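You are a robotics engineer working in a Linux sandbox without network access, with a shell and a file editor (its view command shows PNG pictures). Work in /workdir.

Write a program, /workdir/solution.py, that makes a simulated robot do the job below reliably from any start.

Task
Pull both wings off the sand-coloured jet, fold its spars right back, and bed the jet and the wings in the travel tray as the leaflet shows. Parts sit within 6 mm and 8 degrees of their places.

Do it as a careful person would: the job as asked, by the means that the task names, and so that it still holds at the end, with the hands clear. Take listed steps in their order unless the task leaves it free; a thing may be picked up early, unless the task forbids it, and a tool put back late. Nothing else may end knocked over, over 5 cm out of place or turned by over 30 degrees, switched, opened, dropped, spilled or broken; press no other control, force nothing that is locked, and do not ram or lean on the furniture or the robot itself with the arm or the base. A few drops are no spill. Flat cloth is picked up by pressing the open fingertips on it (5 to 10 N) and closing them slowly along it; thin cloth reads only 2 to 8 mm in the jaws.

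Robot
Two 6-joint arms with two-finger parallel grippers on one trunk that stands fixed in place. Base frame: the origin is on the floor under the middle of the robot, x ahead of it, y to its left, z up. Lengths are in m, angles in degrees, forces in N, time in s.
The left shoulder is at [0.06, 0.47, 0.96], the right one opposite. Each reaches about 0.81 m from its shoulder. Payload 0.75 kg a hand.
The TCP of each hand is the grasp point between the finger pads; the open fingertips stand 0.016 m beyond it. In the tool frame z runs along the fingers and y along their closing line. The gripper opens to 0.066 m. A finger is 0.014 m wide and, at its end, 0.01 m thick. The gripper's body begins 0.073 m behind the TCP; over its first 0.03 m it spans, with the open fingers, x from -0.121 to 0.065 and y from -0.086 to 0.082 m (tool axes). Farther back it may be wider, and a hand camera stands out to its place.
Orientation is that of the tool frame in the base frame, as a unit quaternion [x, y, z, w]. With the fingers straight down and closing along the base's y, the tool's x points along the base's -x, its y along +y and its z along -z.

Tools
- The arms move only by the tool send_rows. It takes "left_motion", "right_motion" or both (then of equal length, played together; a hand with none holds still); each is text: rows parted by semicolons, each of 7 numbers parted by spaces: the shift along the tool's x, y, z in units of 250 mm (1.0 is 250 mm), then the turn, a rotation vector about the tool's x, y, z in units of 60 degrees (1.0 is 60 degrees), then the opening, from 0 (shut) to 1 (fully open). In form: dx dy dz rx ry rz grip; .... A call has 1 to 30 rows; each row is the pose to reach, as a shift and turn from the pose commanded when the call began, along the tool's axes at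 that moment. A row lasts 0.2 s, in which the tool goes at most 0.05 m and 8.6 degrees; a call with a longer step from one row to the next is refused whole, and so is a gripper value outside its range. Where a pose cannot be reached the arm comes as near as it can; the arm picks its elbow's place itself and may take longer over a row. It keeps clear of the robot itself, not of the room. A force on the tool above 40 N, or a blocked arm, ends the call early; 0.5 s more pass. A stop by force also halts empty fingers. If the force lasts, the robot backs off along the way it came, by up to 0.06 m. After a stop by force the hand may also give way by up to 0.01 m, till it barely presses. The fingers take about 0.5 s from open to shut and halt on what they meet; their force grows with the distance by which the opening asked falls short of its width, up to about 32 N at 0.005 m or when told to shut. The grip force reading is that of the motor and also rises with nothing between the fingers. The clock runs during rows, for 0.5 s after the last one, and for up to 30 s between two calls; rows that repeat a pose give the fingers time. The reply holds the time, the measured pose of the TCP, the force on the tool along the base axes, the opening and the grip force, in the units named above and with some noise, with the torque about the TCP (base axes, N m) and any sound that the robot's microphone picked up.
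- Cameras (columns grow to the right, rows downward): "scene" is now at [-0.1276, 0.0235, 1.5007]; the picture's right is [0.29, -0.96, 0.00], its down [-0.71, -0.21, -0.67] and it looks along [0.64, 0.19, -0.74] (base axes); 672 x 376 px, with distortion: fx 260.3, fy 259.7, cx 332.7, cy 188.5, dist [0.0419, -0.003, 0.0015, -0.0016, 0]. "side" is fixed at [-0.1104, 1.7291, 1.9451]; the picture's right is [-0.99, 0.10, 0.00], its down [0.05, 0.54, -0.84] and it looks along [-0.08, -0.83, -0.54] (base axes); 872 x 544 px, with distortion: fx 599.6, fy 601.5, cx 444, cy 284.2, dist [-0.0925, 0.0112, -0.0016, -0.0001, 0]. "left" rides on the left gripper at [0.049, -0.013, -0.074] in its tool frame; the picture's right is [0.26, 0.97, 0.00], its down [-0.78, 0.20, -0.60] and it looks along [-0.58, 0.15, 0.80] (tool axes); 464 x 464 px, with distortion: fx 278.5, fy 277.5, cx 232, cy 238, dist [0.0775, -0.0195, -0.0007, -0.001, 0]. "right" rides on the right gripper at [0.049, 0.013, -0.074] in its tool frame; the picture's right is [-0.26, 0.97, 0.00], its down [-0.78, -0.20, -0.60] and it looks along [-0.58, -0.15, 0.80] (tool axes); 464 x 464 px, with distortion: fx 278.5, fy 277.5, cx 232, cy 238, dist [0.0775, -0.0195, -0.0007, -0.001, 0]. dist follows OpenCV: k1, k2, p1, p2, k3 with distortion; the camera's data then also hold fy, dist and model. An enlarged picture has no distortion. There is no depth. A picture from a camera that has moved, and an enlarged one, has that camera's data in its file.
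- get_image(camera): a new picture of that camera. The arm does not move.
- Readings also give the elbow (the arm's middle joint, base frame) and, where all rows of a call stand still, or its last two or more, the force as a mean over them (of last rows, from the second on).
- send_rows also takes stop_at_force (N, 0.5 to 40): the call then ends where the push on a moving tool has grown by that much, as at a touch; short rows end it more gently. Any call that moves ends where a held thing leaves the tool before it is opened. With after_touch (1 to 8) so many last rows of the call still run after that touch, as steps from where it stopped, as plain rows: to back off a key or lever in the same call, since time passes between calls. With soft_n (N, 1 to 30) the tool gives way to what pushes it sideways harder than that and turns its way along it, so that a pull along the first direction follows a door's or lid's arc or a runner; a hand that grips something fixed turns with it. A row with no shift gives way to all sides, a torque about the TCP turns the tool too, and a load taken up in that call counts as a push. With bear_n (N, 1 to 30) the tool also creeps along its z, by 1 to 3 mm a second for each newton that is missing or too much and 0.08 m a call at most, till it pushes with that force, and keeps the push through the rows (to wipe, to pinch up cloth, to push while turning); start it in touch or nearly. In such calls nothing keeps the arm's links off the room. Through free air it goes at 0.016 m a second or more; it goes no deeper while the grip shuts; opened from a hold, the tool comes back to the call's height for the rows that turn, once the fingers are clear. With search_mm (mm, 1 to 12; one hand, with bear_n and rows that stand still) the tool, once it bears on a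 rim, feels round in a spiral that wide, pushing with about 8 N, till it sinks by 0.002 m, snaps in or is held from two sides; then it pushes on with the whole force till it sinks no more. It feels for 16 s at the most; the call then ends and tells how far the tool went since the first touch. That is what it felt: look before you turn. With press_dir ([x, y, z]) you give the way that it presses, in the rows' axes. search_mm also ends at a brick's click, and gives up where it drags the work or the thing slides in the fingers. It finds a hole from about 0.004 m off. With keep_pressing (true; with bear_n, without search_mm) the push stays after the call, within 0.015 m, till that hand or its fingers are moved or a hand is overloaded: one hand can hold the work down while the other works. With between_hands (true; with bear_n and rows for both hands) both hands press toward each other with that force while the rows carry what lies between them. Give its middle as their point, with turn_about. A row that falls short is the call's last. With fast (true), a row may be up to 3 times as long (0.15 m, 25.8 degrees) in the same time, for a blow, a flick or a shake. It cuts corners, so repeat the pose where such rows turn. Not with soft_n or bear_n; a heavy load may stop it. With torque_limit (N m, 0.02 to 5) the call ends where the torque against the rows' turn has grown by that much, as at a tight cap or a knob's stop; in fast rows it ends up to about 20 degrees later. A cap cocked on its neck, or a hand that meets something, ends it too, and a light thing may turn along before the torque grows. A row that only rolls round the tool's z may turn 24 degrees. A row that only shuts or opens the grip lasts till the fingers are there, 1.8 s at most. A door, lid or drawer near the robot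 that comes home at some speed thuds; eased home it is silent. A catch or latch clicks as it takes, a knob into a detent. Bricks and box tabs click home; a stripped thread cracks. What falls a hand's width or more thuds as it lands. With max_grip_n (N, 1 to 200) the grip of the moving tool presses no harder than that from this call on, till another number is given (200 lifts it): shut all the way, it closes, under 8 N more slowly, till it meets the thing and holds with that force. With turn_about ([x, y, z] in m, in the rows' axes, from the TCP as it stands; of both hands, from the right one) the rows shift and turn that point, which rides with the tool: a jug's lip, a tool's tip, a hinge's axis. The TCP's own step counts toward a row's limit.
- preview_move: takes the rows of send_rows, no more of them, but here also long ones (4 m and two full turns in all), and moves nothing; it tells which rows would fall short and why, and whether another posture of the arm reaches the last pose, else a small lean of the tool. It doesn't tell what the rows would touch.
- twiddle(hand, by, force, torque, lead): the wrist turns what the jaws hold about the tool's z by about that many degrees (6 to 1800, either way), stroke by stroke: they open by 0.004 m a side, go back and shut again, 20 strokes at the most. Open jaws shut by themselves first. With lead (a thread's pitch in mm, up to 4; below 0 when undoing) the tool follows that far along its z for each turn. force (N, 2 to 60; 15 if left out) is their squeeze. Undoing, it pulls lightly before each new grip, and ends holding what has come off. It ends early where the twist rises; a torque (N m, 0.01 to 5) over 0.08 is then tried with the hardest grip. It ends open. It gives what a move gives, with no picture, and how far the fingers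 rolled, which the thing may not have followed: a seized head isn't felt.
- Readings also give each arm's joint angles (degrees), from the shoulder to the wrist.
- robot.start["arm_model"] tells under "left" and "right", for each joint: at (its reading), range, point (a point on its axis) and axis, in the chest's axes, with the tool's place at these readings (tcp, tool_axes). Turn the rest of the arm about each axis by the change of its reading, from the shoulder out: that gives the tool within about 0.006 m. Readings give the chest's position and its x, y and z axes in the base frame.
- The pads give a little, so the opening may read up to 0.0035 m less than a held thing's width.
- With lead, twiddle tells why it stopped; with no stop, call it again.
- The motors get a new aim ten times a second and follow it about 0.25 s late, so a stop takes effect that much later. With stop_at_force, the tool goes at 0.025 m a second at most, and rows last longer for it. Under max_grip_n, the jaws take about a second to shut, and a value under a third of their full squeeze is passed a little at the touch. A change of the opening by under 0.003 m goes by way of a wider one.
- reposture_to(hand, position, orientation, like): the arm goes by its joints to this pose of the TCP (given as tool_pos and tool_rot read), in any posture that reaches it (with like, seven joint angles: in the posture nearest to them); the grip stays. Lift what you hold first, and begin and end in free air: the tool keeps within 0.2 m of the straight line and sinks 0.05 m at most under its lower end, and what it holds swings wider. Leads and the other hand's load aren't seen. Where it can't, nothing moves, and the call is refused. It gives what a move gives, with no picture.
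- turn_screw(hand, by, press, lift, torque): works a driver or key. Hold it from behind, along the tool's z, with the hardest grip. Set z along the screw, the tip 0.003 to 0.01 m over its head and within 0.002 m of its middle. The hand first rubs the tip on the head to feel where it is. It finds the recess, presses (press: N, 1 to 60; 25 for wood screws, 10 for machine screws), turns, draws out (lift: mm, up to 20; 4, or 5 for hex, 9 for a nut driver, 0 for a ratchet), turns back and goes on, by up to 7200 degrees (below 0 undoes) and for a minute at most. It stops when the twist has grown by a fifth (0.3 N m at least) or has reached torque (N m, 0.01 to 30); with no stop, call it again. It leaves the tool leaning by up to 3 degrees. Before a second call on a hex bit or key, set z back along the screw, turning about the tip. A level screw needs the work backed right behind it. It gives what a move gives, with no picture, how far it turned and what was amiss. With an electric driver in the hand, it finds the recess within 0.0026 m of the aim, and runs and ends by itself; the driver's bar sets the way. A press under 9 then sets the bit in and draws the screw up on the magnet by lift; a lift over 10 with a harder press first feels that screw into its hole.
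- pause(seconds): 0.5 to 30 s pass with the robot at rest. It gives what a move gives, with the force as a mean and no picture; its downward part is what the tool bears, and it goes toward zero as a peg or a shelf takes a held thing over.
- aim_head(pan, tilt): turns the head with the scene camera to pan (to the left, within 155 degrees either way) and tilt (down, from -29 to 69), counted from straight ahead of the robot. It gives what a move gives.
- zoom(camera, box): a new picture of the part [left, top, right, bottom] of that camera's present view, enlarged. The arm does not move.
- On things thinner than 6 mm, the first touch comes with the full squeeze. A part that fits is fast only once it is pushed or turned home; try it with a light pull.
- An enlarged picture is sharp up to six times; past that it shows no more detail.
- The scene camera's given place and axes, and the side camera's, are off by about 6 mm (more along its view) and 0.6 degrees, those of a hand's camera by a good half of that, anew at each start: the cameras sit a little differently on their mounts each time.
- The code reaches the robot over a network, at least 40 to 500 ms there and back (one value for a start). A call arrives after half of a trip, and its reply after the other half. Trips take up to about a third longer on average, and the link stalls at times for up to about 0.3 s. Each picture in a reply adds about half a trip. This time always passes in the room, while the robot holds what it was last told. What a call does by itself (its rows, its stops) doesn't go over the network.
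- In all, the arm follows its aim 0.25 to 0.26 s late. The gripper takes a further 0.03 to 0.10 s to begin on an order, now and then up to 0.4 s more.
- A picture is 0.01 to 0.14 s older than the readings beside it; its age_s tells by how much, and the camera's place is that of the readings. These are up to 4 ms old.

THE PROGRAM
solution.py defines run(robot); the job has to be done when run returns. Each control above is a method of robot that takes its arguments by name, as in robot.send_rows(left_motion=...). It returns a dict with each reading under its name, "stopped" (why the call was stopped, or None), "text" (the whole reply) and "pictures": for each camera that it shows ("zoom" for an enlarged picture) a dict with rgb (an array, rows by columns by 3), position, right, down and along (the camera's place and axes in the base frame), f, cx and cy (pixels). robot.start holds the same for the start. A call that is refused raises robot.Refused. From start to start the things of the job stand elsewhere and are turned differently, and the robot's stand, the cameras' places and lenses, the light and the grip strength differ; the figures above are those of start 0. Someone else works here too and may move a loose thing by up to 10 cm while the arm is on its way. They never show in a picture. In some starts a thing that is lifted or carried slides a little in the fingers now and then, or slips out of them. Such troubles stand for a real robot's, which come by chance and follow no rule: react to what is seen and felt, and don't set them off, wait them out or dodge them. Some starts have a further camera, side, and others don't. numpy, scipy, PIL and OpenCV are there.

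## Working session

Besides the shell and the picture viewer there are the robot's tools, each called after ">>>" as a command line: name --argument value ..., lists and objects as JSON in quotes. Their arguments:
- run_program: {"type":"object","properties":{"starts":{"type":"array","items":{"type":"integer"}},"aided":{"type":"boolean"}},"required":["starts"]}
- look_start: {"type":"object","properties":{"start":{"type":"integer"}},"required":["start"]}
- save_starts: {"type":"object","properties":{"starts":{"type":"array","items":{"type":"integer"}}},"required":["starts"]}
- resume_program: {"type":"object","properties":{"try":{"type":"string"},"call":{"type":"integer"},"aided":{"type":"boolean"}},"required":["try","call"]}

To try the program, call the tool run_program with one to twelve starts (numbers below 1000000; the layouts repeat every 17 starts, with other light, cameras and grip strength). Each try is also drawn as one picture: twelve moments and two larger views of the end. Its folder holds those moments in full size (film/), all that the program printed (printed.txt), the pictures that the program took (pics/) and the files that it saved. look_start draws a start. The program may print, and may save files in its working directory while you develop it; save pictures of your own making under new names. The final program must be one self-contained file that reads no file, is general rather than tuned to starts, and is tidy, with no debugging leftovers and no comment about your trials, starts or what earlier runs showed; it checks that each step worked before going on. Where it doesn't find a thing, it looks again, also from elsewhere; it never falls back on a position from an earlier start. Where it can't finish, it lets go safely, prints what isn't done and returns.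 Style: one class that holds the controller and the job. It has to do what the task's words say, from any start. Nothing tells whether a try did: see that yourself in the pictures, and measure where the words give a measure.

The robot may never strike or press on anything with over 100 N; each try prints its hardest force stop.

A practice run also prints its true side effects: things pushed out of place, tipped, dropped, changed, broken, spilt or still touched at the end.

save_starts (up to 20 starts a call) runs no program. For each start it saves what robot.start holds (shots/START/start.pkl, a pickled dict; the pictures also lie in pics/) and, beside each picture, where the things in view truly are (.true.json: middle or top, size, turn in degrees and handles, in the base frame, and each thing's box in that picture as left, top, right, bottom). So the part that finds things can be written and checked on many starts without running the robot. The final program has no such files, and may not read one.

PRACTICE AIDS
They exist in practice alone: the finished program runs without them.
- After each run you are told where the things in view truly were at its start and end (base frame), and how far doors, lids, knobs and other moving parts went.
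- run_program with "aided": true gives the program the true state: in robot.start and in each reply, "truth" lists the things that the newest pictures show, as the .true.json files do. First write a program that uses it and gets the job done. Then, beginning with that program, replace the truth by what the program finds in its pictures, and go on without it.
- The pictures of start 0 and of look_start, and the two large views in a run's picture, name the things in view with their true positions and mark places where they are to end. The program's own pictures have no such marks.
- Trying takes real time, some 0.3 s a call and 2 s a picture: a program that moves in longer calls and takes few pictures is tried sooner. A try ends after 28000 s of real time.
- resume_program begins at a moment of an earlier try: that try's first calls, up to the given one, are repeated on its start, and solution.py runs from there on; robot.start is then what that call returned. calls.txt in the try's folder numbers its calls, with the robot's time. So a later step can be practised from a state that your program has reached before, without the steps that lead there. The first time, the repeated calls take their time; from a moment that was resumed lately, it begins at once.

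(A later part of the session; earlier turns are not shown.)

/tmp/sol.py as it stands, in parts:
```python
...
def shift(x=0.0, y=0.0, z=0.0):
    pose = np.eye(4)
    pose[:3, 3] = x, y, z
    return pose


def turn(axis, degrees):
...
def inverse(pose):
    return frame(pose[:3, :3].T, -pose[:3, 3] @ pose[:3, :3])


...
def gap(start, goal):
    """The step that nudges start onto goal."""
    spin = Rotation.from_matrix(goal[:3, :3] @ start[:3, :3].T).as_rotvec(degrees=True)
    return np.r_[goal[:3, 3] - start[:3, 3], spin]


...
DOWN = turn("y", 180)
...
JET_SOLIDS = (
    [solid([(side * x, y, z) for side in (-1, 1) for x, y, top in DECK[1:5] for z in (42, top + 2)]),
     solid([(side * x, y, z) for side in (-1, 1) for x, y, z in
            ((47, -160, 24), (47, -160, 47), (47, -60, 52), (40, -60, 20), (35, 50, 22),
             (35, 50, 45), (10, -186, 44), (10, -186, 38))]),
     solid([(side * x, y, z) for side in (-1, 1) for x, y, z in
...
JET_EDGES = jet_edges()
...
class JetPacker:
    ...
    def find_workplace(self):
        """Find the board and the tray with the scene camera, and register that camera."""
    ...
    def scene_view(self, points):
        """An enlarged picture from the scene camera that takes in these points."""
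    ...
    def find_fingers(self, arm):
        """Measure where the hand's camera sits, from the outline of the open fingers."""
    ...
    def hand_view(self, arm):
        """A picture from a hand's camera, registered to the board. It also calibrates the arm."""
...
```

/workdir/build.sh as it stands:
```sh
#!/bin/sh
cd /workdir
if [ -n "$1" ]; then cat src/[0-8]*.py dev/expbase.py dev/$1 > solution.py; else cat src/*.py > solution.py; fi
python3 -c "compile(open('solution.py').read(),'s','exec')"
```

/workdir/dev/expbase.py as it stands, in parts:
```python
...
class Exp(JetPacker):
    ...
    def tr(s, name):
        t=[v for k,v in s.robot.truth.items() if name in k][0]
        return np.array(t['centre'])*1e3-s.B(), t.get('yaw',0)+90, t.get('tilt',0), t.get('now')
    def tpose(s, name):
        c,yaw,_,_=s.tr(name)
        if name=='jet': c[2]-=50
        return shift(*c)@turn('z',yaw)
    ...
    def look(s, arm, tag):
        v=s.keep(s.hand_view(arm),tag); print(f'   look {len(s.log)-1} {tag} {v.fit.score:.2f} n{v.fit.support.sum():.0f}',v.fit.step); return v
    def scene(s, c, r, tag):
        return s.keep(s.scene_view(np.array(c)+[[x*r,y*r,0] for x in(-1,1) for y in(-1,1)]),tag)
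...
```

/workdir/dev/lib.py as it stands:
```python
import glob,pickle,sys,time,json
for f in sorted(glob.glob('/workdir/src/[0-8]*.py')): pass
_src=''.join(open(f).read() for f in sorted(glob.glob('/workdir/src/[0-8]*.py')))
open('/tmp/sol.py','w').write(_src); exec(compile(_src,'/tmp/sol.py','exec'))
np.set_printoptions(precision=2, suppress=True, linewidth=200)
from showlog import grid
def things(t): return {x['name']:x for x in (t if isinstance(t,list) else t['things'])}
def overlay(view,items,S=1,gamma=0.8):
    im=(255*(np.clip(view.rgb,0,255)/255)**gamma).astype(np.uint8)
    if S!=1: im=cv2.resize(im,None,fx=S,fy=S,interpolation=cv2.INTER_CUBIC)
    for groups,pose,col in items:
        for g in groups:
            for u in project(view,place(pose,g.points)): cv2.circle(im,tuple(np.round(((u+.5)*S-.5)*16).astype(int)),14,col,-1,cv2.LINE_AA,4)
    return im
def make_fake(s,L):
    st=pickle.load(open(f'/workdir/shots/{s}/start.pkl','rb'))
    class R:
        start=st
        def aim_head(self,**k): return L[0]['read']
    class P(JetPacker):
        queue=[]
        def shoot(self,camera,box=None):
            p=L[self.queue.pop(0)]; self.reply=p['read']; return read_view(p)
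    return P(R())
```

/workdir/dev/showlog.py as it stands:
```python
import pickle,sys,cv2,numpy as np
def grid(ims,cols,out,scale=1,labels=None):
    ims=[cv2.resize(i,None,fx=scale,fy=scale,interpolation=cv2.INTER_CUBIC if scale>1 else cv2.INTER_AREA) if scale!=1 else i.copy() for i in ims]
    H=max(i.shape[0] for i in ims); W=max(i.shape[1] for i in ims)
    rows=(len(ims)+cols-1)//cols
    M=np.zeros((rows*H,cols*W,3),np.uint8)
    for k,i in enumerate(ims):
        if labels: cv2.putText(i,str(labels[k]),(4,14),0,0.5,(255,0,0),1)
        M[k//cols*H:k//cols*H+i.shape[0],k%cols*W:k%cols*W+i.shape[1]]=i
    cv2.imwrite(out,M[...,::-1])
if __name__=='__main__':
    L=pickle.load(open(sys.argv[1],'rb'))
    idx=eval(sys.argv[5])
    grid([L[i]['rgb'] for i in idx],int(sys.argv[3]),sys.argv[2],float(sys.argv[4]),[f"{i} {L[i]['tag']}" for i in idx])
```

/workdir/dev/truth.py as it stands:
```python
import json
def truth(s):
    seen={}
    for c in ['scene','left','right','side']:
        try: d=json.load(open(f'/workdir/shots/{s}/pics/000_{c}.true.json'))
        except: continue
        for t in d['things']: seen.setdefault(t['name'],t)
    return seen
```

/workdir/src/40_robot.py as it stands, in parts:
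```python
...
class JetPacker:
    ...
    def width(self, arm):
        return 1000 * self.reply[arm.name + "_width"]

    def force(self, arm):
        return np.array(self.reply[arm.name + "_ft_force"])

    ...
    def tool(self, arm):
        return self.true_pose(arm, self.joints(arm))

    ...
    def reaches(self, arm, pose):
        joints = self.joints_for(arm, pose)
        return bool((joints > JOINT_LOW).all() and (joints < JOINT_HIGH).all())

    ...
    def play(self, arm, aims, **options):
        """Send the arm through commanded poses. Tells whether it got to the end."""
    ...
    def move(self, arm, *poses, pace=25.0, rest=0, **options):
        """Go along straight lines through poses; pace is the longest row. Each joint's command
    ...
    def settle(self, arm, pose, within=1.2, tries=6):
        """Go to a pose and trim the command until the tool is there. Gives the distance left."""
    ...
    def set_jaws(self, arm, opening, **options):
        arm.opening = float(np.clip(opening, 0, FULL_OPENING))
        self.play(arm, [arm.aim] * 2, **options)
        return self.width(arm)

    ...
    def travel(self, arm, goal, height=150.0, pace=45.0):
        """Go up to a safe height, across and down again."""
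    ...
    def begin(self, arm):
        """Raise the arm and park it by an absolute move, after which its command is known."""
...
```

View /workdir/v/a.png

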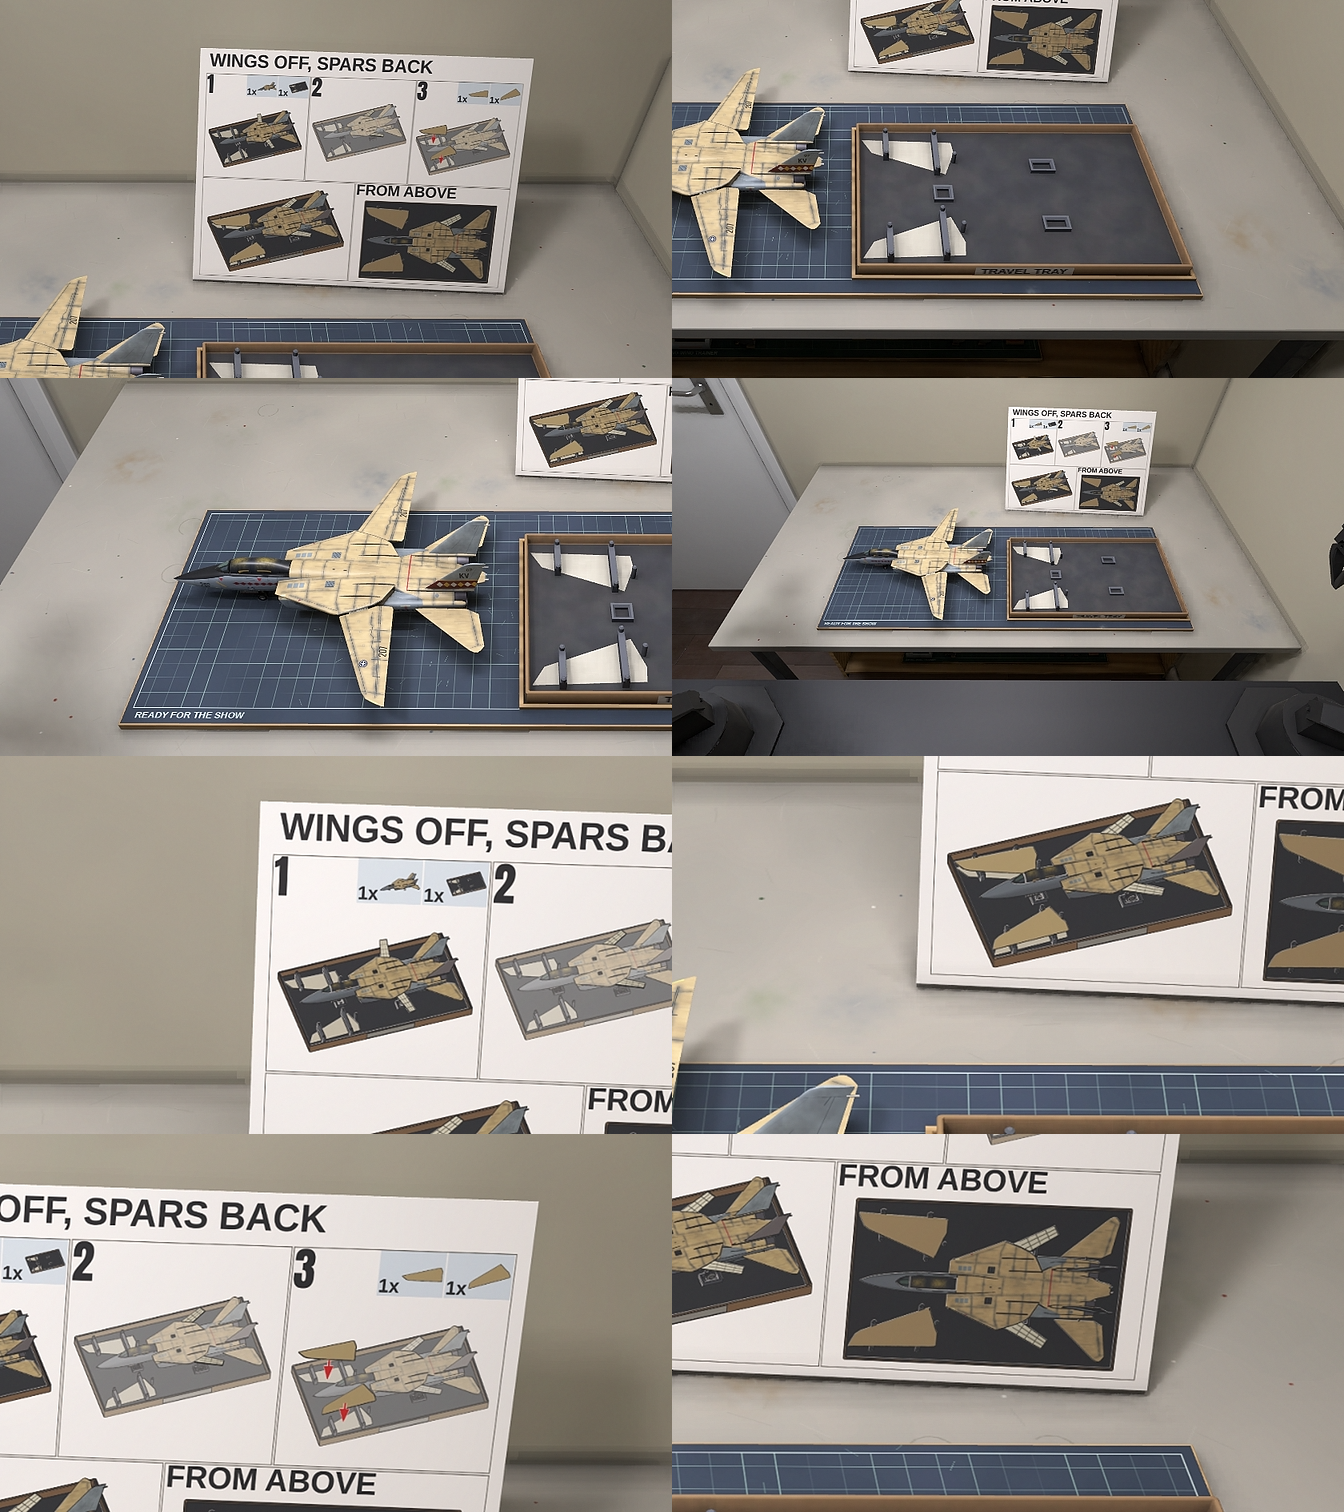

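```bash
cd /workdir && cat > dev/e6.py <<'EOF'
def experiment(e):
    e.begin(e.right); e.begin(e.left); e.find_workplace(); L=e.left
    e.find_fingers(L)
    e.jet=Record(pose=e.tpose('jet'),solids=JET_SOLIDS,edges=JET_EDGES)
    e.travel(L,shift(-60,200,230)@turn('z',-20)@DOWN); e.hand_view(L); o=[]
    rng=np.random.default_rng(int(abs(e.robot.start['right_tool_pos'][2]*1e4+e.robot.start['left_tool_pos'][0]*1e5)))
    import builtins,io,contextlib
    with contextlib.redirect_stdout(io.StringIO()), open('res.txt','w') as f:
      for k,(pitch,Y,Z) in enumerate([(0,-140,53),(0,-130,50),(20,-125,54),(35,-120,55),(35,-140,56),(45,-118,56),(-20,-150,55)]):
        e.jet.pose=J=e.tpose('jet')
        C=[J@shift(s*30.5,Y,Z)@turn('y',s*5)@turn('x',pitch)@turn('z',yaw)@DOWN@shift(z=-16) for s in(1,-1) for yaw in(90,-90)]
        C=[G for G in C if e.reaches(L,G) and e.reaches(L,G@shift(z=-70))]
        if not C: print('no reach',pitch,file=f); continue
        G=C[0]
        L.opening=30; e.travel(L,G@shift(z=-70),height=170 if abs(gap(e.tool(L),G)[5])>60 else 50)
        v=e.look(L,f'pre{k}')
        e.settle(L,G,1.5,3); F=e.force(L); e.set_jaws(L,0,max_grip_n=200); a=(inverse(e.tpose('jet'))@e.tool(L)@shift(z=16)); w=e.width(L)
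        e.move(L,shift(z=45)@G,pace=8,rest=8); t=[e.tr('jet')[2]]; z=[round(e.tr('jet')[0][2])]; gf=[e.reply["left_gripper_force"]]
        e.scene(J[:3,3]+[0,0,60],200,f'up{k}')
        for g in(26,20,15,11,8):
            if t[-1]<t[0]+3 and t[-1]<13 and g<gf[0]-2: e.play(L,[L.aim]*7,max_grip_n=g); t.append(e.tr('jet')[2]); gf.append(e.reply["left_gripper_force"])
        print(f'p{pitch} Y{Y} look {v.fit.score:.2f} tip at {a[:3,3]} F{F} w{w:.1f} gf{[round(g) for g in gf]} tilt {t} z{z}',file=f,flush=True)
        e.move(L,G,pace=8,rest=1); e.set_jaws(L,30,max_grip_n=200); e.move(L,G@shift(z=-70))
EOF
./build.sh e6.py
```

```text
(no output)
```

>>> run_program --starts '[4,6,8,12]' --aided true

```text
start 4: the program ran to its end; ended at 186 s after 106 calls; force stops 0; side effects: none; picture: runs/017_start4/film.png
truly, at the start (base frame, m): sand-coloured jet middle [0.497, 0.278, 0.8], turned -133.0 degrees; sand-coloured port wing middle [0.347, 0.118, 0.753], turned -101.0 degrees; sand-coloured starboard wing middle [0.585, 0.119, 0.753], turned -90.0 degrees; travel board middle [0.455, -0.05, 0.747], turned -90.0 degrees; port stub spar middle [0.405, 0.298, 0.797], turned to 0.0 degrees (shut 48.0, open 0.0); travel tray middle [0.435, -0.265, 0.763], turned -90.0 degrees; starboard stub spar middle [0.524, 0.187, 0.797], turned to 0.0 degrees (shut 48.0, open 0.0)
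truly, at the end (base frame, m): sand-coloured jet middle [0.494, 0.262, 0.8], turned -126.0 degrees; sand-coloured port wing middle [0.347, 0.118, 0.753], turned -101.0 degrees; sand-coloured starboard wing middle [0.585, 0.119, 0.753], turned -90.0 degrees; starboard stub spar middle [0.532, 0.176, 0.797], turned to 0.0 degrees (shut 48.0, open 0.0); port stub spar middle [0.4, 0.27, 0.797], turned to 0.3 degrees (shut 48.0, open 0.0); travel board middle [0.455, -0.05, 0.747], turned -90.0 degrees; travel tray middle [0.435, -0.265, 0.763], turned -90.0 degrees
truly, parts that move: port stub spar turns from 48 (shut) to 0 (open) degrees: 0 at the start, 0 to 0.3 on the way, 0.3 at the end; starboard stub spar turns from 48 (shut) to 0 (open) degrees: 0 at the start, 0 to 0 on the way, 0 at the end

start 6: the program ran to its end; ended at 175 s after 109 calls; force stops 0; side effects: none; picture: runs/017_start6/film.png
truly, at the start (base frame, m): sand-coloured jet middle [0.534, 0.234, 0.8], turned -129.0 degrees; sand-coloured port wing middle [0.346, 0.108, 0.753], turned -96.0 degrees; sand-coloured starboard wing middle [0.584, 0.118, 0.753], turned -90.0 degrees; port stub spar middle [0.44, 0.247, 0.797], turned to 0.0 degrees (shut 48.0, open 0.0); travel board middle [0.455, -0.05, 0.747], turned -90.0 degrees; starboard stub spar middle [0.568, 0.145, 0.797], turned to 0.0 degrees (shut 48.0, open 0.0); travel tray middle [0.435, -0.265, 0.763], turned -90.0 degrees
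truly, at the end (base frame, m): sand-coloured jet middle [0.513, 0.189, 0.8], turned -131.0 degrees; sand-coloured port wing middle [0.346, 0.108, 0.753], turned -96.0 degrees; sand-coloured starboard wing middle [0.588, 0.12, 0.753], turned -81.0 degrees; starboard stub spar middle [0.543, 0.099, 0.797], turned to 0.2 degrees (shut 48.0, open 0.0); port stub spar middle [0.42, 0.205, 0.797], turned to 0.0 degrees (shut 48.0, open 0.0); travel board middle [0.455, -0.05, 0.747], turned -90.0 degrees; travel tray middle [0.435, -0.265, 0.763], turned -90.0 degrees
truly, parts that move: port stub spar turns from 48 (shut) to 0 (open) degrees: 0 at the start, 0 to 0 on the way, 0 at the end; starboard stub spar turns from 48 (shut) to 0 (open) degrees: 0 at the start, 0 to 0.2 on the way, 0.2 at the end

start 8: the program ran to its end; ended at 110 s after 66 calls; force stops 0; side effects: none; picture: runs/017_start8/film.png
truly, at the start (base frame, m): sand-coloured jet middle [0.485, 0.254, 0.8], turned -95.0 degrees; sand-coloured port wing middle [0.335, 0.128, 0.753], turned -60.0 degrees; sand-coloured starboard wing middle [0.626, 0.131, 0.753], turned -115.0 degrees; port stub spar middle [0.4, 0.212, 0.797], turned to 0.0 degrees (shut 48.0, open 0.0); starboard stub spar middle [0.562, 0.199, 0.797], turned to 0.0 degrees (shut 48.0, open 0.0); travel tray middle [0.435, -0.265, 0.763], turned -90.0 degrees; travel board middle [0.455, -0.05, 0.747], turned -90.0 degrees
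truly, at the end (base frame, m): sand-coloured jet middle [0.489, 0.241, 0.8], turned -94.0 degrees; sand-coloured port wing middle [0.335, 0.128, 0.753], turned -60.0 degrees; sand-coloured starboard wing middle [0.626, 0.131, 0.753], turned -115.0 degrees; starboard stub spar middle [0.567, 0.187, 0.797], turned to 0.0 degrees (shut 48.0, open 0.0); port stub spar middle [0.404, 0.199, 0.797], turned to 0.0 degrees (shut 48.0, open 0.0); travel board middle [0.455, -0.05, 0.747], turned -90.0 degrees; travel tray middle [0.435, -0.265, 0.763], turned -90.0 degrees; travel leaflet middle [0.76, -0.237, 0.873], turned -93.0 degrees
truly, parts that move: port stub spar turns from 48 (shut) to 0 (open) degrees: 0 at the start, 0 to 0 on the way, 0 at the end; starboard stub spar turns from 48 (shut) to 0 (open) degrees: 0 at the start, 0 to 0 on the way, 0 at the end

start 12: the program ran to its end; ended at 135 s after 77 calls; force stops 0; side effects: none; picture: runs/017_start12/film.png
truly, at the start (base frame, m): sand-coloured jet middle [0.5, 0.212, 0.8], turned -112.0 degrees; sand-coloured port wing middle [0.342, 0.134, 0.753], turned 134.0 degrees; sand-coloured starboard wing middle [0.584, 0.119, 0.753], turned -90.0 degrees; port stub spar middle [0.406, 0.197, 0.797], turned to 0.0 degrees (shut 48.0, open 0.0); starboard stub spar middle [0.558, 0.137, 0.797], turned to 0.0 degrees (shut 48.0, open 0.0); travel board middle [0.455, -0.05, 0.747], turned -90.0 degrees; travel tray middle [0.435, -0.265, 0.763], turned -90.0 degrees
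truly, at the end (base frame, m): sand-coloured jet middle [0.5, 0.197, 0.8], turned -111.0 degrees; sand-coloured port wing middle [0.342, 0.134, 0.753], turned 134.0 degrees; sand-coloured starboard wing middle [0.585, 0.118, 0.753], turned -86.0 degrees; starboard stub spar middle [0.558, 0.123, 0.797], turned to 0.2 degrees (shut 48.0, open 0.0); port stub spar middle [0.406, 0.181, 0.797], turned to 0.0 degrees (shut 48.0, open 0.0); travel board middle [0.455, -0.05, 0.747], turned -90.0 degrees; travel tray middle [0.435, -0.265, 0.763], turned -90.0 degrees; travel leaflet middle [0.762, -0.27, 0.873], turned -84.0 degrees
truly, parts that move: port stub spar turns from 48 (shut) to 0 (open) degrees: 0 at the start, 0 to 0 on the way, 0 at the end; starboard stub spar turns from 48 (shut) to 0 (open) degrees: 0 at the start, 0 to 0.3 on the way, 0.2 at the end
```

```bash
cd /workdir && for d in runs/017*; do echo $d; cat $d/res.txt; done; cd dev; python3 showlog.py ../runs/017_start4/log.pkl ../v/a.png 3 0.7 "range(1,12,2)"
```

```text
runs/017_start12
p0 Y-140 look 0.56 tip at [ -29.5 -140.3   51.3] F[-1.2  1.9  1.2] w2.2 gf[33, 33, 20] tilt [2, 2, 14] z[97]
p0 Y-130 look 0.53 tip at [ -29.6 -127.5   44.9] F[1.9 0.1 0.7] w2.1 gf[33, 33, 20] tilt [2, 2, 14] z[100]
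p20 Y-125 look 0.42 tip at [ -29.6 -123.8   51.2] F[-2.4  3.9  0. ] w1.8 gf[33] tilt [15] z[70]
p35 Y-120 look 0.56 tip at [ -29.9 -116.6   55.7] F[ 0.4 -1.1 -1. ] w0.0 gf[24, 24, 24, 23, 23] tilt [0, 0, 0, 0, 0] z[50]
no reach 35
no reach 45
p-20 Y-150 look 0.77 tip at [  28.3 -150.3   54.2] F[ 0.6  0.1 -2.7] w1.8 gf[33, 33, 21] tilt [2, 3, 11] z[93]
runs/017_start4
p0 Y-140 look 0.66 tip at [  27.8 -139.3   49.2] F[-1.5  0.3 -1.6] w2.2 gf[26, 17] tilt [3, 15] z[104]
p0 Y-130 look 0.68 tip at [  28.2 -128.8   46.4] F[-0.7  1.8 -0.2] w2.2 gf[27, 16] tilt [3, 13] z[95]
p20 Y-125 look 0.64 tip at [  27.6 -124.1   48.4] F[ 1.1 -1.7 -1.9] w2.0 gf[27, 17] tilt [10, 16] z[82]
p35 Y-120 look 0.48 tip at [  27.8 -118.9   53.7] F[ 1.2 -3.1 -0.4] w0.4 gf[27, 27, 27, 27, 27] tilt [11, 11, 12, 12, 12] z[87]
p35 Y-140 look 0.45 tip at [  27.3 -138.9   52. ] F[ 1.2 -1.8 -0.5] w2.1 gf[27, 16, 17] tilt [3, 4, 6] z[95]
p45 Y-118 look 0.48 tip at [  29.2 -117.1   56.7] F[ 4.2 -6.4 -1.8] w0.0 gf[21, 21, 21, 21] tilt [10, 10, 11, 11] z[64]
p-20 Y-150 look 0.64 tip at [  28.7 -149.7   48.9] F[ 0.1  0.4 -0.2] w2.3 gf[27, 16] tilt [3, 13] z[105]
runs/017_start6
p0 Y-140 look 0.64 tip at [  28.4 -139.8   52.5] F[-4.9  3.8 -0.2] w2.3 gf[29, 29, 18] tilt [2, 3, 12] z[95]
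p0 Y-130 look 0.65 tip at [  28.6 -128.7   44.4] F[ 1.3 -1.1  0.1] w2.3 gf[30, 29, 18] tilt [4, 4, 14] z[101]
p20 Y-125 look 0.53 tip at [  28.6 -124.8   51.8] F[-2.3  2.3 -0.4] w1.8 gf[29, 29, 18] tilt [11, 11, 16] z[79]
p35 Y-120 look 0.68 tip at [ -28.3 -119.9   53.1] F[-1.   1.7  0.4] w1.0 gf[29, 29, 18, 15, 12, 23] tilt [8, 8, 9, 9, 10, 0] z[89]
p35 Y-140 look 0.60 tip at [ -29.5 -140.1   54. ] F[-0.9  0.8  1.3] w2.1 gf[30, 29, 18, 15] tilt [3, 2, 3, 12] z[92]
p45 Y-118 look 0.57 tip at [ -29.7 -117.    55.5] F[-0.3  1.5  0.1] w0.0 gf[22, 22, 22, 21, 22] tilt [11, 11, 11, 11, 11] z[65]
p-20 Y-150 look 0.88 tip at [  29.  -150.8   53.4] F[-2.3  2.7  0.6] w2.2 gf[29, 29, 18] tilt [3, 3, 12] z[97]
runs/017_start8
p0 Y-140 look 0.49 tip at [ -29.8 -138.5   50.8] F[-1.8  2.4  0. ] w2.3 gf[29, 29, 17] tilt [2, 2, 13] z[97]
p0 Y-130 look 0.51 tip at [ -29.1 -129.    46. ] F[0.9 0.7 1.1] w2.5 gf[29, 29, 18] tilt [3, 3, 13] z[98]
p20 Y-125 look 0.54 tip at [ -29.2 -123.3   51.4] F[-0.9  0.2  0.7] w2.0 gf[29, 29, 18] tilt [10, 11, 14] z[76]
no reach 35
no reach 35
no reach 45
p-20 Y-150 look 0.68 tip at [  29.3 -149.2   48.1] F[-1.4  0.8 -0.6] w2.3 gf[29, 29, 18] tilt [4, 4, 14] z[108]
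```

View /workdir/v/a.png

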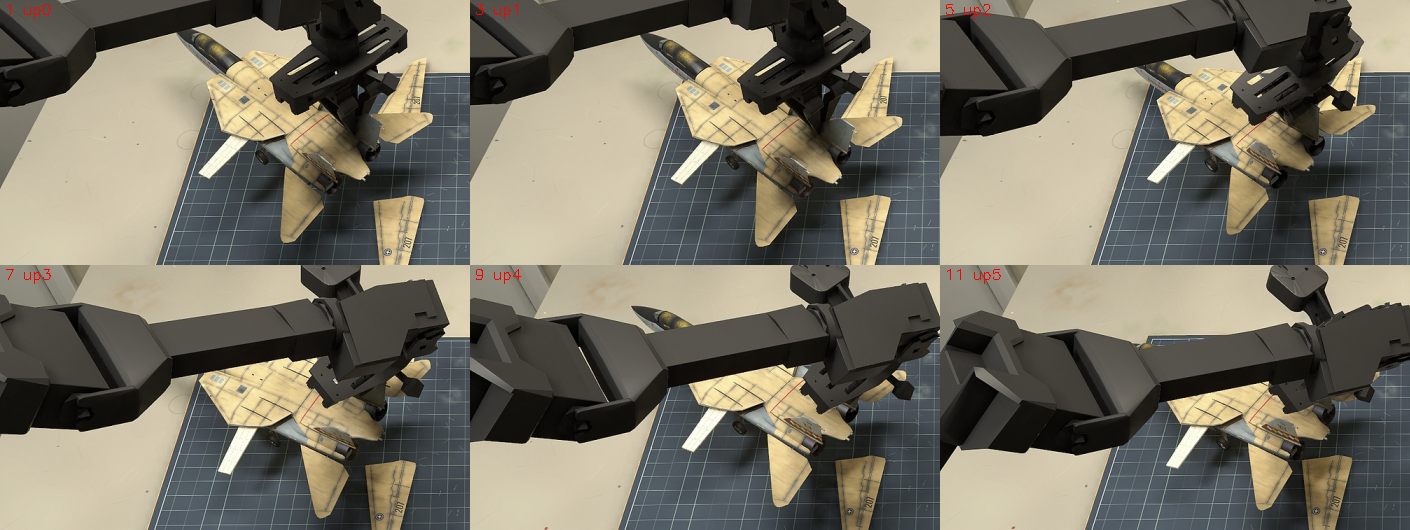

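```bash
cd /workdir && cat > dev/e7.py <<'EOF'
def experiment(e):
    e.begin(e.right); e.begin(e.left); e.find_workplace(); L=e.left
    e.find_fingers(L)
    e.jet=Record(pose=e.tpose('jet'),solids=JET_SOLIDS,edges=JET_EDGES)
    e.travel(L,shift(-60,200,230)@turn('z',-20)@DOWN); e.hand_view(L); o=[]
    import builtins,io,contextlib
    with contextlib.redirect_stdout(io.StringIO()), open('res.txt','w') as f:
      def grip(W,a,pitch,press,yaw=0):
          return W@shift(a,-8.5-0.2*a,-2.5-press+5*abs(np.sin(np.radians(pitch))))@turn('z',-11.7+2*0)@turn('y',-pitch)@turn('z',yaw)@DOWN@shift(z=-16)
      def wingpose():
          return e.tpose('port wing')@turn('z',180)@np.diag([1,-1,1,1])
      def G_of(a,pitch,press,W=None):
          W=e.tpose('port wing') if W is None else W
          C=[W@shift(-a,-8.5-0.2*a,-2.5-press+5*abs(np.sin(np.radians(pitch))))@turn('z',11.7)@turn('y',pitch)@turn('z',yaw)@DOWN@shift(z=-16) for yaw in(180,0)]
          return [G for G in C if e.reaches(L,G)]
      G=G_of(5,0,1)[-1]; L.opening=60; e.travel(L,shift(z=70)@G); e.hand_view(L); e.settle(L,shift(z=15)@G,1.5,3); e.settle(L,G,1.5,1); e.set_jaws(L,0,max_grip_n=15)
      held=inverse(e.tool(L))@e.tpose('port wing'); W0=shift(-30,60,2.5)@turn('z',135); P=W0@inverse(held)
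      e.travel(L,shift(z=30)@P); e.settle(L,shift(z=1)@P,2,2); e.set_jaws(L,60); e.move(L,shift(z=70)@P)
      for k,(a,pitch,press,g) in enumerate([(-10,10,1,12),(-10,20,1,12),(-10,20,3,30),(-10,30,1,12),(-10,30,3,12),(-10,-15,2,12),(-10,40,2,12),(-10,48,2,12)]):
        c,yaw,t,_=e.tr('port wing')
        if t>3: print('wing tilted',t,file=f); break
        C=G_of(a,pitch,press)
        if not C: print('no reach',pitch,file=f); continue
        G=C[0]; L.opening=62; e.travel(L,shift(z=50)@G,height=60); v=e.look(L,f'w{k}'); e.settle(L,shift(z=12)@G,1.2,3); e.move(L,G,pace=4,rest=2)
        d=gap(G,e.tool(L)); F=e.force(L); e.set_jaws(L,0,max_grip_n=g); w=e.width(L); d2=gap(G,e.tool(L)); e.look(L,f'closed{k}'); e.move(L,shift(z=40)@G,pace=6,rest=2); e.look(L,f'up{k}')
        print(f'wing p{pitch} press{press} g{g} look {v.fit.score:.2f} d{d} F{F} w{w:.1f} d2{d2[:3]} -> w{e.width(L):.1f}',e.tr('port wing')[:3],file=f,flush=True)
        e.move(L,shift(z=3)@G,pace=8,rest=1); e.set_jaws(L,62); e.move(L,shift(z=50)@G)
      for k,(pitch,Y,Z) in enumerate([(0,-150,46),(0,-160,48),(15,-145,47),(25,-140,47),(35,-135,48),(35,-148,50),(45,-135,50),(-20,-160,48)]):
        e.jet.pose=J=e.tpose('jet')
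        C=[J@shift(s*28.5,Y,Z)@turn('y',s*3)@turn('x',pitch)@turn('z',yaw)@DOWN@shift(z=-16) for s in(1,-1) for yaw in(-90,90)]
        C=[G for G in C if e.reaches(L,G) and e.reaches(L,G@shift(z=-70))]
        if not C: print('no reach',pitch,file=f); continue
        G=C[0]
        L.opening=24; e.travel(L,G@shift(z=-70),height=170 if abs(gap(e.tool(L),G)[5])>60 or k==0 else 50)
        v=e.look(L,f'pre{k}')
        e.settle(L,G,1.5,3); F=e.force(L); e.set_jaws(L,0,max_grip_n=200); A=(inverse(e.tpose('jet'))@e.tool(L)@shift(z=16)); w=e.width(L)
        e.move(L,shift(z=45)@G,pace=8,rest=8); t=[e.tr('jet')[2]]; z=[round(e.tr('jet')[0][2])]; gf=[e.reply["left_gripper_force"]]
        for g in(24,21,18,15,12):
            if t[-1]<t[0]+3 and t[-1]<13 and g<gf[0]-2: e.play(L,[L.aim]*7,max_grip_n=g); t.append(e.tr('jet')[2]); gf.append(e.reply["left_gripper_force"])
        print(f'p{pitch} Y{Y} cam{A[1,0]:.0f} look {v.fit.score:.2f} tip at {A[:3,3]} F{F} w{w:.1f} gf{[round(g) for g in gf]} tilt {t} z{z}',file=f,flush=True)
        e.move(L,G,pace=8,rest=1); e.set_jaws(L,24,max_grip_n=200); e.move(L,G@shift(z=-70))
EOF
./build.sh e7.py
```

```text
(no output)
```

>>> run_program --starts '[4,21,6]' --aided true

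```text
start 4: the program ran to its end; ended at 414 s after 227 calls; force stops 0; side effects: none; picture: runs/018_start4/film.png
truly, at the start (base frame, m): sand-coloured jet middle [0.497, 0.278, 0.8], turned -133.0 degrees; sand-coloured port wing middle [0.347, 0.118, 0.753], turned -101.0 degrees; sand-coloured starboard wing middle [0.585, 0.119, 0.753], turned -90.0 degrees; travel board middle [0.455, -0.05, 0.747], turned -90.0 degrees; port stub spar middle [0.405, 0.298, 0.797], turned to 0.0 degrees (shut 48.0, open 0.0); travel tray middle [0.435, -0.265, 0.763], turned -90.0 degrees; starboard stub spar middle [0.524, 0.187, 0.797], turned to 0.0 degrees (shut 48.0, open 0.0)
truly, at the end (base frame, m): sand-coloured jet middle [0.559, 0.268, 0.796], turned -152.0 degrees; sand-coloured port wing middle [0.415, 0.03, 0.753], turned 66.0 degrees; sand-coloured starboard wing middle [0.585, 0.119, 0.753], turned -90.0 degrees; starboard stub spar middle [0.554, 0.174, 0.796], turned to 0.6 degrees (shut 48.0, open 0.0); port stub spar middle [0.478, 0.318, 0.796], turned to 0.1 degrees (shut 48.0, open 0.0); travel board middle [0.455, -0.05, 0.747], turned -90.0 degrees
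truly, parts that move: port stub spar turns from 48 (shut) to 0 (open) degrees: 0 at the start, 0 to 0.4 on the way, 0.1 at the end; starboard stub spar turns from 48 (shut) to 0 (open) degrees: 0 at the start, 0 to 0.6 on the way, 0.6 at the end

start 21: the program ran to its end; ended at 341 s after 198 calls; force stops 0; side effects: none; picture: runs/018_start21/film.png
truly, at the start (base frame, m): sand-coloured jet middle [0.497, 0.278, 0.8], turned -133.0 degrees; sand-coloured port wing middle [0.347, 0.118, 0.753], turned -101.0 degrees; sand-coloured starboard wing middle [0.585, 0.119, 0.753], turned -90.0 degrees; travel board middle [0.455, -0.05, 0.747], turned -90.0 degrees; travel tray middle [0.435, -0.265, 0.763], turned -90.0 degrees; starboard stub spar middle [0.524, 0.187, 0.797], turned to 0.0 degrees (shut 48.0, open 0.0); port stub spar middle [0.404, 0.298, 0.797], turned to 0.0 degrees (shut 48.0, open 0.0)
truly, at the end (base frame, m): sand-coloured jet middle [0.525, 0.267, 0.8], turned -124.0 degrees; sand-coloured port wing middle [0.342, 0.087, 0.753], turned -110.0 degrees; sand-coloured starboard wing middle [0.585, 0.119, 0.753], turned -90.0 degrees; starboard stub spar middle [0.565, 0.182, 0.797], turned to 0.1 degrees (shut 48.0, open 0.0); port stub spar middle [0.43, 0.273, 0.797], turned to 0.3 degrees (shut 48.0, open 0.0); travel board middle [0.455, -0.05, 0.747], turned -90.0 degrees; travel tray middle [0.435, -0.265, 0.763], turned -90.0 degrees
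truly, parts that move: starboard stub spar turns from 48 (shut) to 0 (open) degrees: 0 at the start, 0 to 0.1 on the way, 0.1 at the end; port stub spar turns from 48 (shut) to 0 (open) degrees: 0 at the start, 0 to 0.3 on the way, 0.3 at the end

start 6: the program crashed; ended at 34 s after 20 calls; force stops 0; side effects: none; picture: runs/018_start6/film.png
truly, at the start (base frame, m): sand-coloured jet middle [0.534, 0.234, 0.8], turned -129.0 degrees; sand-coloured port wing middle [0.346, 0.108, 0.753], turned -96.0 degrees; sand-coloured starboard wing middle [0.584, 0.118, 0.753], turned -90.0 degrees; port stub spar middle [0.44, 0.247, 0.797], turned to 0.0 degrees (shut 48.0, open 0.0); travel board middle [0.455, -0.05, 0.747], turned -90.0 degrees; starboard stub spar middle [0.568, 0.145, 0.797], turned to 0.0 degrees (shut 48.0, open 0.0); travel tray middle [0.435, -0.265, 0.763], turned -90.0 degrees
truly, at the end (base frame, m): sand-coloured jet middle [0.531, 0.238, 0.8], turned -128.0 degrees; sand-coloured port wing middle [0.434, 0.055, 0.777], turned 163.0 degrees; sand-coloured starboard wing middle [0.584, 0.118, 0.753], turned -90.0 degrees; port stub spar middle [0.437, 0.249, 0.797], turned to 0.0 degrees (shut 48.0, open 0.0); travel board middle [0.455, -0.05, 0.747], turned -90.0 degrees; starboard stub spar middle [0.566, 0.15, 0.797], turned to 0.0 degrees (shut 48.0, open 0.0); travel tray middle [0.435, -0.265, 0.763], turned -90.0 degrees
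truly, parts that move: port stub spar turns from 48 (shut) to 0 (open) degrees: 0 at the start, 0 to 0 on the way, 0 at the end; starboard stub spar turns from 48 (shut) to 0 (open) degrees: 0 at the start, 0 to 0 on the way, 0 at the end
Traceback (most recent call last):
  File "solution.py", line 861, in run
    try: experiment(e)
         ~~~~~~~~~~^^^
  File "solution.py", line 880, in experiment
    e.travel(L,shift(z=30)@P); e.settle(L,shift(z=1)@P,2,2); e.set_jaws(L,60); e.move(L,shift(z=70)@P)
    ~~~~~~~~^^^^^^^^^^^^^^^^^
  File "solution.py", line 666, in travel
    raise Trouble(f"the {arm.name} arm was stopped: {self.reply['stopped']}")
<run_path>.Trouble: the left arm was stopped: stopped in row 9 (left hand): the held thing left the tool; the commanded pose is now the measured one
```

```bash
cd /workdir && for d in runs/018*; do echo $d; cat $d/res.txt; done
```

```text
runs/018_start21
wing p10 press1 g12 look 0.56 d[ 0.5 -0.4  3.1 -0.  -0.1  0.2] F[-1.9  1.9  2. ] w0.1 d2[ 0.6 -1.2  2.4] -> w0.1 (array([-116.,  163.,    3.]), -13.0, 0)
wing p20 press1 g12 look 0.58 d[-0.   0.8  1.4  0.2  0.3 -0.1] F[-3.5  2.9  2.4] w26.2 d2[3.5 1.8 0.7] -> w14.2 (array([-113.,  151.,    3.]), -13.0, 0)
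wing p20 press3 g30 look 0.53 d[-0.  -0.5  2.6  0.1  0.1  0.3] F[-2.3  3.6  2. ] w0.3 d2[ 2.7 -0.1  3.3] -> w0.3 (array([-110.,  138.,    3.]), -16.0, 0)
wing p30 press1 g12 look 0.61 d[-3.2 -1.4  1.5  0.3  0.4  0.4] F[-5.   3.7  5.5] w49.1 d2[-2.6  0.1 -1.6] -> w49.1 (array([-109.,  137.,   46.]), -17.0, 1)
wing p30 press3 g12 look 0.63 d[-0.1 -3.5  1.6 -0.5 -0.6 -0.3] F[-2.6  0.6  2.5] w49.5 d2[-0.7 -2.3  0.3] -> w49.5 (array([-113.,  138.,   45.]), -20.0, 1)
wing p-15 press2 g12 look 0.58 d[-1.6 -2.   1.6 -0.3  0.1 -0.2] F[-1.7  1.8  1.5] w0.0 d2[-1.4 -2.   1.3] -> w0.0 (array([-113.,  137.,    3.]), -20.0, 0)
no reach 40
no reach 48
p0 Y-150 cam1 look 0.56 tip at [  27.9 -149.5   37.8] F[-0.6  0.1  1.6] w2.2 gf[33, 20] tilt [5, 12] z[101]
p0 Y-160 cam1 look 0.57 tip at [  26.2 -161.5   41.7] F[-5.2  3.9  0.6] w1.7 gf[34, 20] tilt [5, 12] z[99]
p15 Y-145 cam1 look 0.60 tip at [  26.8 -144.5   39.9] F[-3.2  2.   0.2] w2.0 gf[33, 20] tilt [5, 13] z[101]
p25 Y-140 cam1 look 0.57 tip at [  26.6 -140.8   40.5] F[ 0.9 -0.6  1.8] w1.8 gf[33, 21] tilt [6, 12] z[100]
p35 Y-135 cam1 look 0.59 tip at [  28.3 -134.2   44.9] F[-0.6 -0.3  0.7] w2.1 gf[33, 20, 20, 20, 16] tilt [5, 5, 6, 6, 14] z[98]
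p35 Y-148 cam1 look 0.63 tip at [  27.9 -149.9   42.9] F[-1.1  0.8  1.7] w1.9 gf[32, 20] tilt [6, 13] z[103]
p45 Y-135 cam1 look 0.59 tip at [  27.  -135.4   46.8] F[-2.   2.9  1.8] w1.9 gf[33, 20, 20, 21, 16] tilt [5, 6, 6, 6, 14] z[96]
p-20 Y-160 cam1 look 0.50 tip at [  27.1 -160.7   41.4] F[ 0.7 -1.   1.7] w1.8 gf[34, 20] tilt [6, 12] z[101]
runs/018_start4
wing p10 press1 g12 look 0.56 d[ 0.9 -1.5  6.9 -0.6 -0.3 -0.2] F[ 0.9 -0.2  2. ] w17.4 d2[-0.6 -2.5  5.9] -> w1.7 (array([-38.,  81.,   3.]), 137.0, 0)
wing p20 press1 g12 look 0.60 d[ 0.6 -1.2  7.  -0.4 -0.1  0.2] F[-0.3  1.5  1.3] w0.0 d2[ 1.  -1.8  6.6] -> w0.0 (array([-35.,  84.,   3.]), 154.0, 0)
wing p20 press3 g30 look 0.59 d[ 0.5  0.4  2.5 -0.1 -0.2  0. ] F[-1.2  2.5  5.4] w44.3 d2[ 0.3 -0.4  2.6] -> w44.3 (array([-33.,  81.,  43.]), 154.0, 1)
wing p30 press1 g12 look 0.58 d[ 2.2 -2.   1.  -0.3 -0.5  0.1] F[-2.4  3.2  2.5] w43.3 d2[ 2.8 -3.5  1.8] -> w43.4 (array([-37.,  82.,  42.]), 154.0, 0)
wing p30 press3 g12 look 0.58 d[ 0.2 -0.9  2.5 -0.2 -0.3  0. ] F[-2.1  2.6  1.9] w44.9 d2[ 0.7 -3.2  2.4] -> w44.9 (array([-37.,  79.,  47.]), 155.0, 0)
no reach -15
wing p40 press2 g12 look 0.56 d[ 0.3 -0.9  1.  -0.2 -0.1 -0.1] F[-1.3  2.4  3. ] w44.3 d2[ 1.6 -1.   0.7] -> w44.3 (array([-40.,  81.,  43.]), 155.0, 0)
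wing p48 press2 g12 look 0.52 d[-1.4  0.8  0.7 -0.2  0.2  0. ] F[-1.2  2.1  3.2] w46.1 d2[-2.1 -0.1  0.6] -> w46.1 (array([-41.,  81.,  41.]), 155.0, 0)
p0 Y-150 cam1 look 0.76 tip at [  30.5 -148.3   34.9] F[-1.3  2.1  1.1] w2.0 gf[27, 27, 27, 17] tilt [8, 8, 8, 11] z[105]
p0 Y-160 cam1 look 0.77 tip at [  29.7 -160.7   40.6] F[ 0.1 -0.6  1.8] w1.7 gf[27, 27, 27, 17, 16, 11] tilt [8, 8, 9, 9, 9, 9] z[72]
p15 Y-145 cam1 look 0.73 tip at [  30.3 -144.3   37.8] F[-0.5 -0.6  2.4] w2.3 gf[27, 27, 27, 17, 17, 11] tilt [7, 7, 7, 5, 5, 12] z[103]
p25 Y-140 cam1 look 0.72 tip at [  29.4 -137.2   36. ] F[-2.   2.9 -0.4] w2.1 gf[27, 27, 26, 17] tilt [8, 8, 8, 11] z[102]
p35 Y-135 cam1 look 0.67 tip at [  29.3 -131.2   36.5] F[-1.6  1.3  1.6] w2.2 gf[27, 27, 27, 16, 17, 11] tilt [9, 9, 9, 10, 10, 10] z[103]
p35 Y-148 cam1 look 0.70 tip at [  29.4 -146.5   41.3] F[-1.5  1.3  2.5] w2.1 gf[28, 27, 28, 16] tilt [6, 7, 7, 10] z[100]
p45 Y-135 cam1 look 0.64 tip at [  29.6 -134.    40.3] F[-0.1 -0.4  1.3] w2.3 gf[27, 27, 27, 16, 16, 12] tilt [8, 8, 8, 7, 6, 11] z[102]
p-20 Y-160 cam1 look 0.63 tip at [  28.8 -157.7   37.5] F[ 1.5 -0.2  1.1] w2.0 gf[27, 27, 27, 17, 17, 11] tilt [7, 7, 7, 7, 7, 11] z[99]
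runs/018_start6
```

```bash
cd /workdir && cat dev/t14.py
python3 - <<'EOF'
import pickle
L=pickle.load(open('runs/009_start0/log.pkl','rb'))
for i,p in enumerate(L): print(i,p.get('tag'),p['rgb'].shape,list(p.keys()) if i==0 else '')
EOF
```

```text
from lib import *
from truth import truth
ims=[]
for s in (0,1,3,5,7,11,12,13,14,15):
    L=pickle.load(open(f'../runs/009_start{s}/log.pkl','rb')); T=truth(s); B=np.array(T['travel board']['centre'])*1e3+[0,0,3]
    p=make_fake(s,L); p.queue=[0,1]; t=time.time(); f=p.find_workplace()
    print(s,'score %.2f'%f.score,inverse(p.base)[:3,3]-B,gap(np.eye(4),p.head)[3:],'%.1fs'%(time.time()-t))
    for arm,i in((p.left,4),(p.right,8)):
        p.queue=[i]; f=p.find_fingers(arm); print('    fing %.2f'%f.score,gap(arm.mount,arm.camera),end='')
    print()
    j=T['sand-coloured jet']; J=shift(*(np.array(j['centre'])*1e3-B)[:2])@turn('z',j['yaw']+90)
    p.jet=Record(pose=J,solids=JET_SOLIDS,edges=JET_EDGES)
    for i in range(12,len(L)):
        arm=p.left if L[i]['cam']=='left' else p.right
        p.queue=[i]; t=time.time(); v=p.hand_view(arm)
        fj=align(J,[(v,visible(v,JET_EDGES,J,[(J,JET_SOLIDS)],0))],J,np.diag([100,100,.1,.01,.01,10]),(5,3,2))
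        print('    ',arm.name,'%.2f n%d'%(v.fit.score,v.fit.support.sum()),v.fit.step,'jet %.2f'%fj.score,gap(J,fj.pose)[[0,1,5]],'%.1fs'%(time.time()-t))
        if s in(1,13): ims.append(overlay(v,[(visible(v,GRID,np.eye(4),p.screens()),np.eye(4),(255,0,0)),(visible(v,TRAY_EDGES,p.tray.pose,p.screens(),0),p.tray.pose,(0,255,0)),(visible(v,JET_EDGES,J,p.screens(),0),J,(255,0,255))]))
grid(ims[:6],3,'../v/a.png')
0  (376, 672, 3) ['position', 'right', 'down', 'along', 'f', 'cx', 'cy', 'fy', 'dist', 'model', 'age_s', 'rgb', 'cam', 'tag', 'zoom', 'read', 'truth']
1 board (378, 672, 3) 
2 mat (378, 672, 3) 
3 mat2 (378, 672, 3) 
4 g1.00 (464, 464, 3) 
5 g0.70 (464, 464, 3) 
6 g0.35 (464, 464, 3) 
7 g0.00 (464, 464, 3) 
8 g1.00 (464, 464, 3) 
9 g0.70 (464, 464, 3) 
10 g0.35 (464, 464, 3) 
11 g0.00 (464, 464, 3) 
12 look (464, 464, 3) 
13 look (464, 464, 3) 
14 look (464, 464, 3) 
15 look (464, 464, 3) 
```

```bash
cd /workdir/dev && cat > cache9.py <<'EOF'
from lib import *
from truth import truth
out={}
for s in (0,1,2,3,5,7,9,11,12,13,14,15):
    L=pickle.load(open(f'../runs/009_start{s}/log.pkl','rb')); T=truth(s); B=np.array(T['travel board']['centre'])*1e3+[0,0,3]
    p=make_fake(s,L); p.queue=[0,1]; f=p.find_workplace()
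    for arm,i in((p.left,4),(p.right,8)):
        p.queue=[i]; f=p.find_fingers(arm)
    j=T['sand-coloured jet']; J=shift(*(np.array(j['centre'])*1e3-B)[:2])@turn('z',j['yaw']+90)
    p.jet=Record(pose=J,solids=JET_SOLIDS,edges=JET_EDGES)
    V=[]
    for i in (1,2,3):
        p.queue=[i]; V.append(p.scene_view(np.zeros((2,3))))
    for i in range(12,len(L)):
        arm=p.left if L[i]['cam']=='left' else p.right
        p.queue=[i]; V.append(p.hand_view(arm))
    tr={}
    for i in range(len(L)):
        if L[i].get('truth'): tr.update(things(L[i]['truth']))
    out[s]=dict(views=V,truth={**T,**tr},B=B,cams=[L[i]['cam'] for i in [1,2,3]+list(range(12,len(L)))])
    print(s,[round(v.fit.score,2) for v in V[3:]],out[s]['cams'])
pickle.dump(out,open('/tmp/c9.pkl','wb'))
ims=[]
for s in (0,1,3,11,13,14,15,7): ims+= [out[s]['views'][1].rgb.astype(np.uint8)]
grid(ims,2,'../v/a.png',1,(0,1,3,11,13,14,15,7))
EOF
python3 cache9.py
```

```text
0 [np.float64(0.64), np.float64(0.7), np.float64(0.67), np.float64(0.78)] ['scene', 'scene', 'scene', 'left', 'left', 'right', 'right']
1 [np.float64(0.56), np.float64(0.56), np.float64(0.7), np.float64(0.76)] ['scene', 'scene', 'scene', 'left', 'left', 'right', 'right']
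2 [] ['scene', 'scene', 'scene']
3 [np.float64(0.61), np.float64(0.67), np.float64(0.77)] ['scene', 'scene', 'scene', 'left', 'right', 'right']
5 [np.float64(0.63), np.float64(0.72), np.float64(0.66), np.float64(0.72)] ['scene', 'scene', 'scene', 'left', 'left', 'right', 'right']
7 [np.float64(0.61), np.float64(0.66), np.float64(0.62), np.float64(0.76)] ['scene', 'scene', 'scene', 'left', 'left', 'right', 'right']
9 [] ['scene', 'scene', 'scene']
11 [np.float64(0.7), np.float64(0.78)] ['scene', 'scene', 'scene', 'right', 'right']
12 [np.float64(0.67), np.float64(0.7), np.float64(0.67), np.float64(0.77)] ['scene', 'scene', 'scene', 'left', 'left', 'right', 'right']
13 [np.float64(0.59), np.float64(0.57), np.float64(0.71), np.float64(0.77)] ['scene', 'scene', 'scene', 'left', 'left', 'right', 'right']
14 [np.float64(0.65), np.float64(0.7), np.float64(0.68), np.float64(0.8)] ['scene', 'scene', 'scene', 'left', 'left', 'right', 'right']
15 [np.float64(0.62), np.float64(0.69)] ['scene', 'scene', 'scene', 'right', 'right']
```

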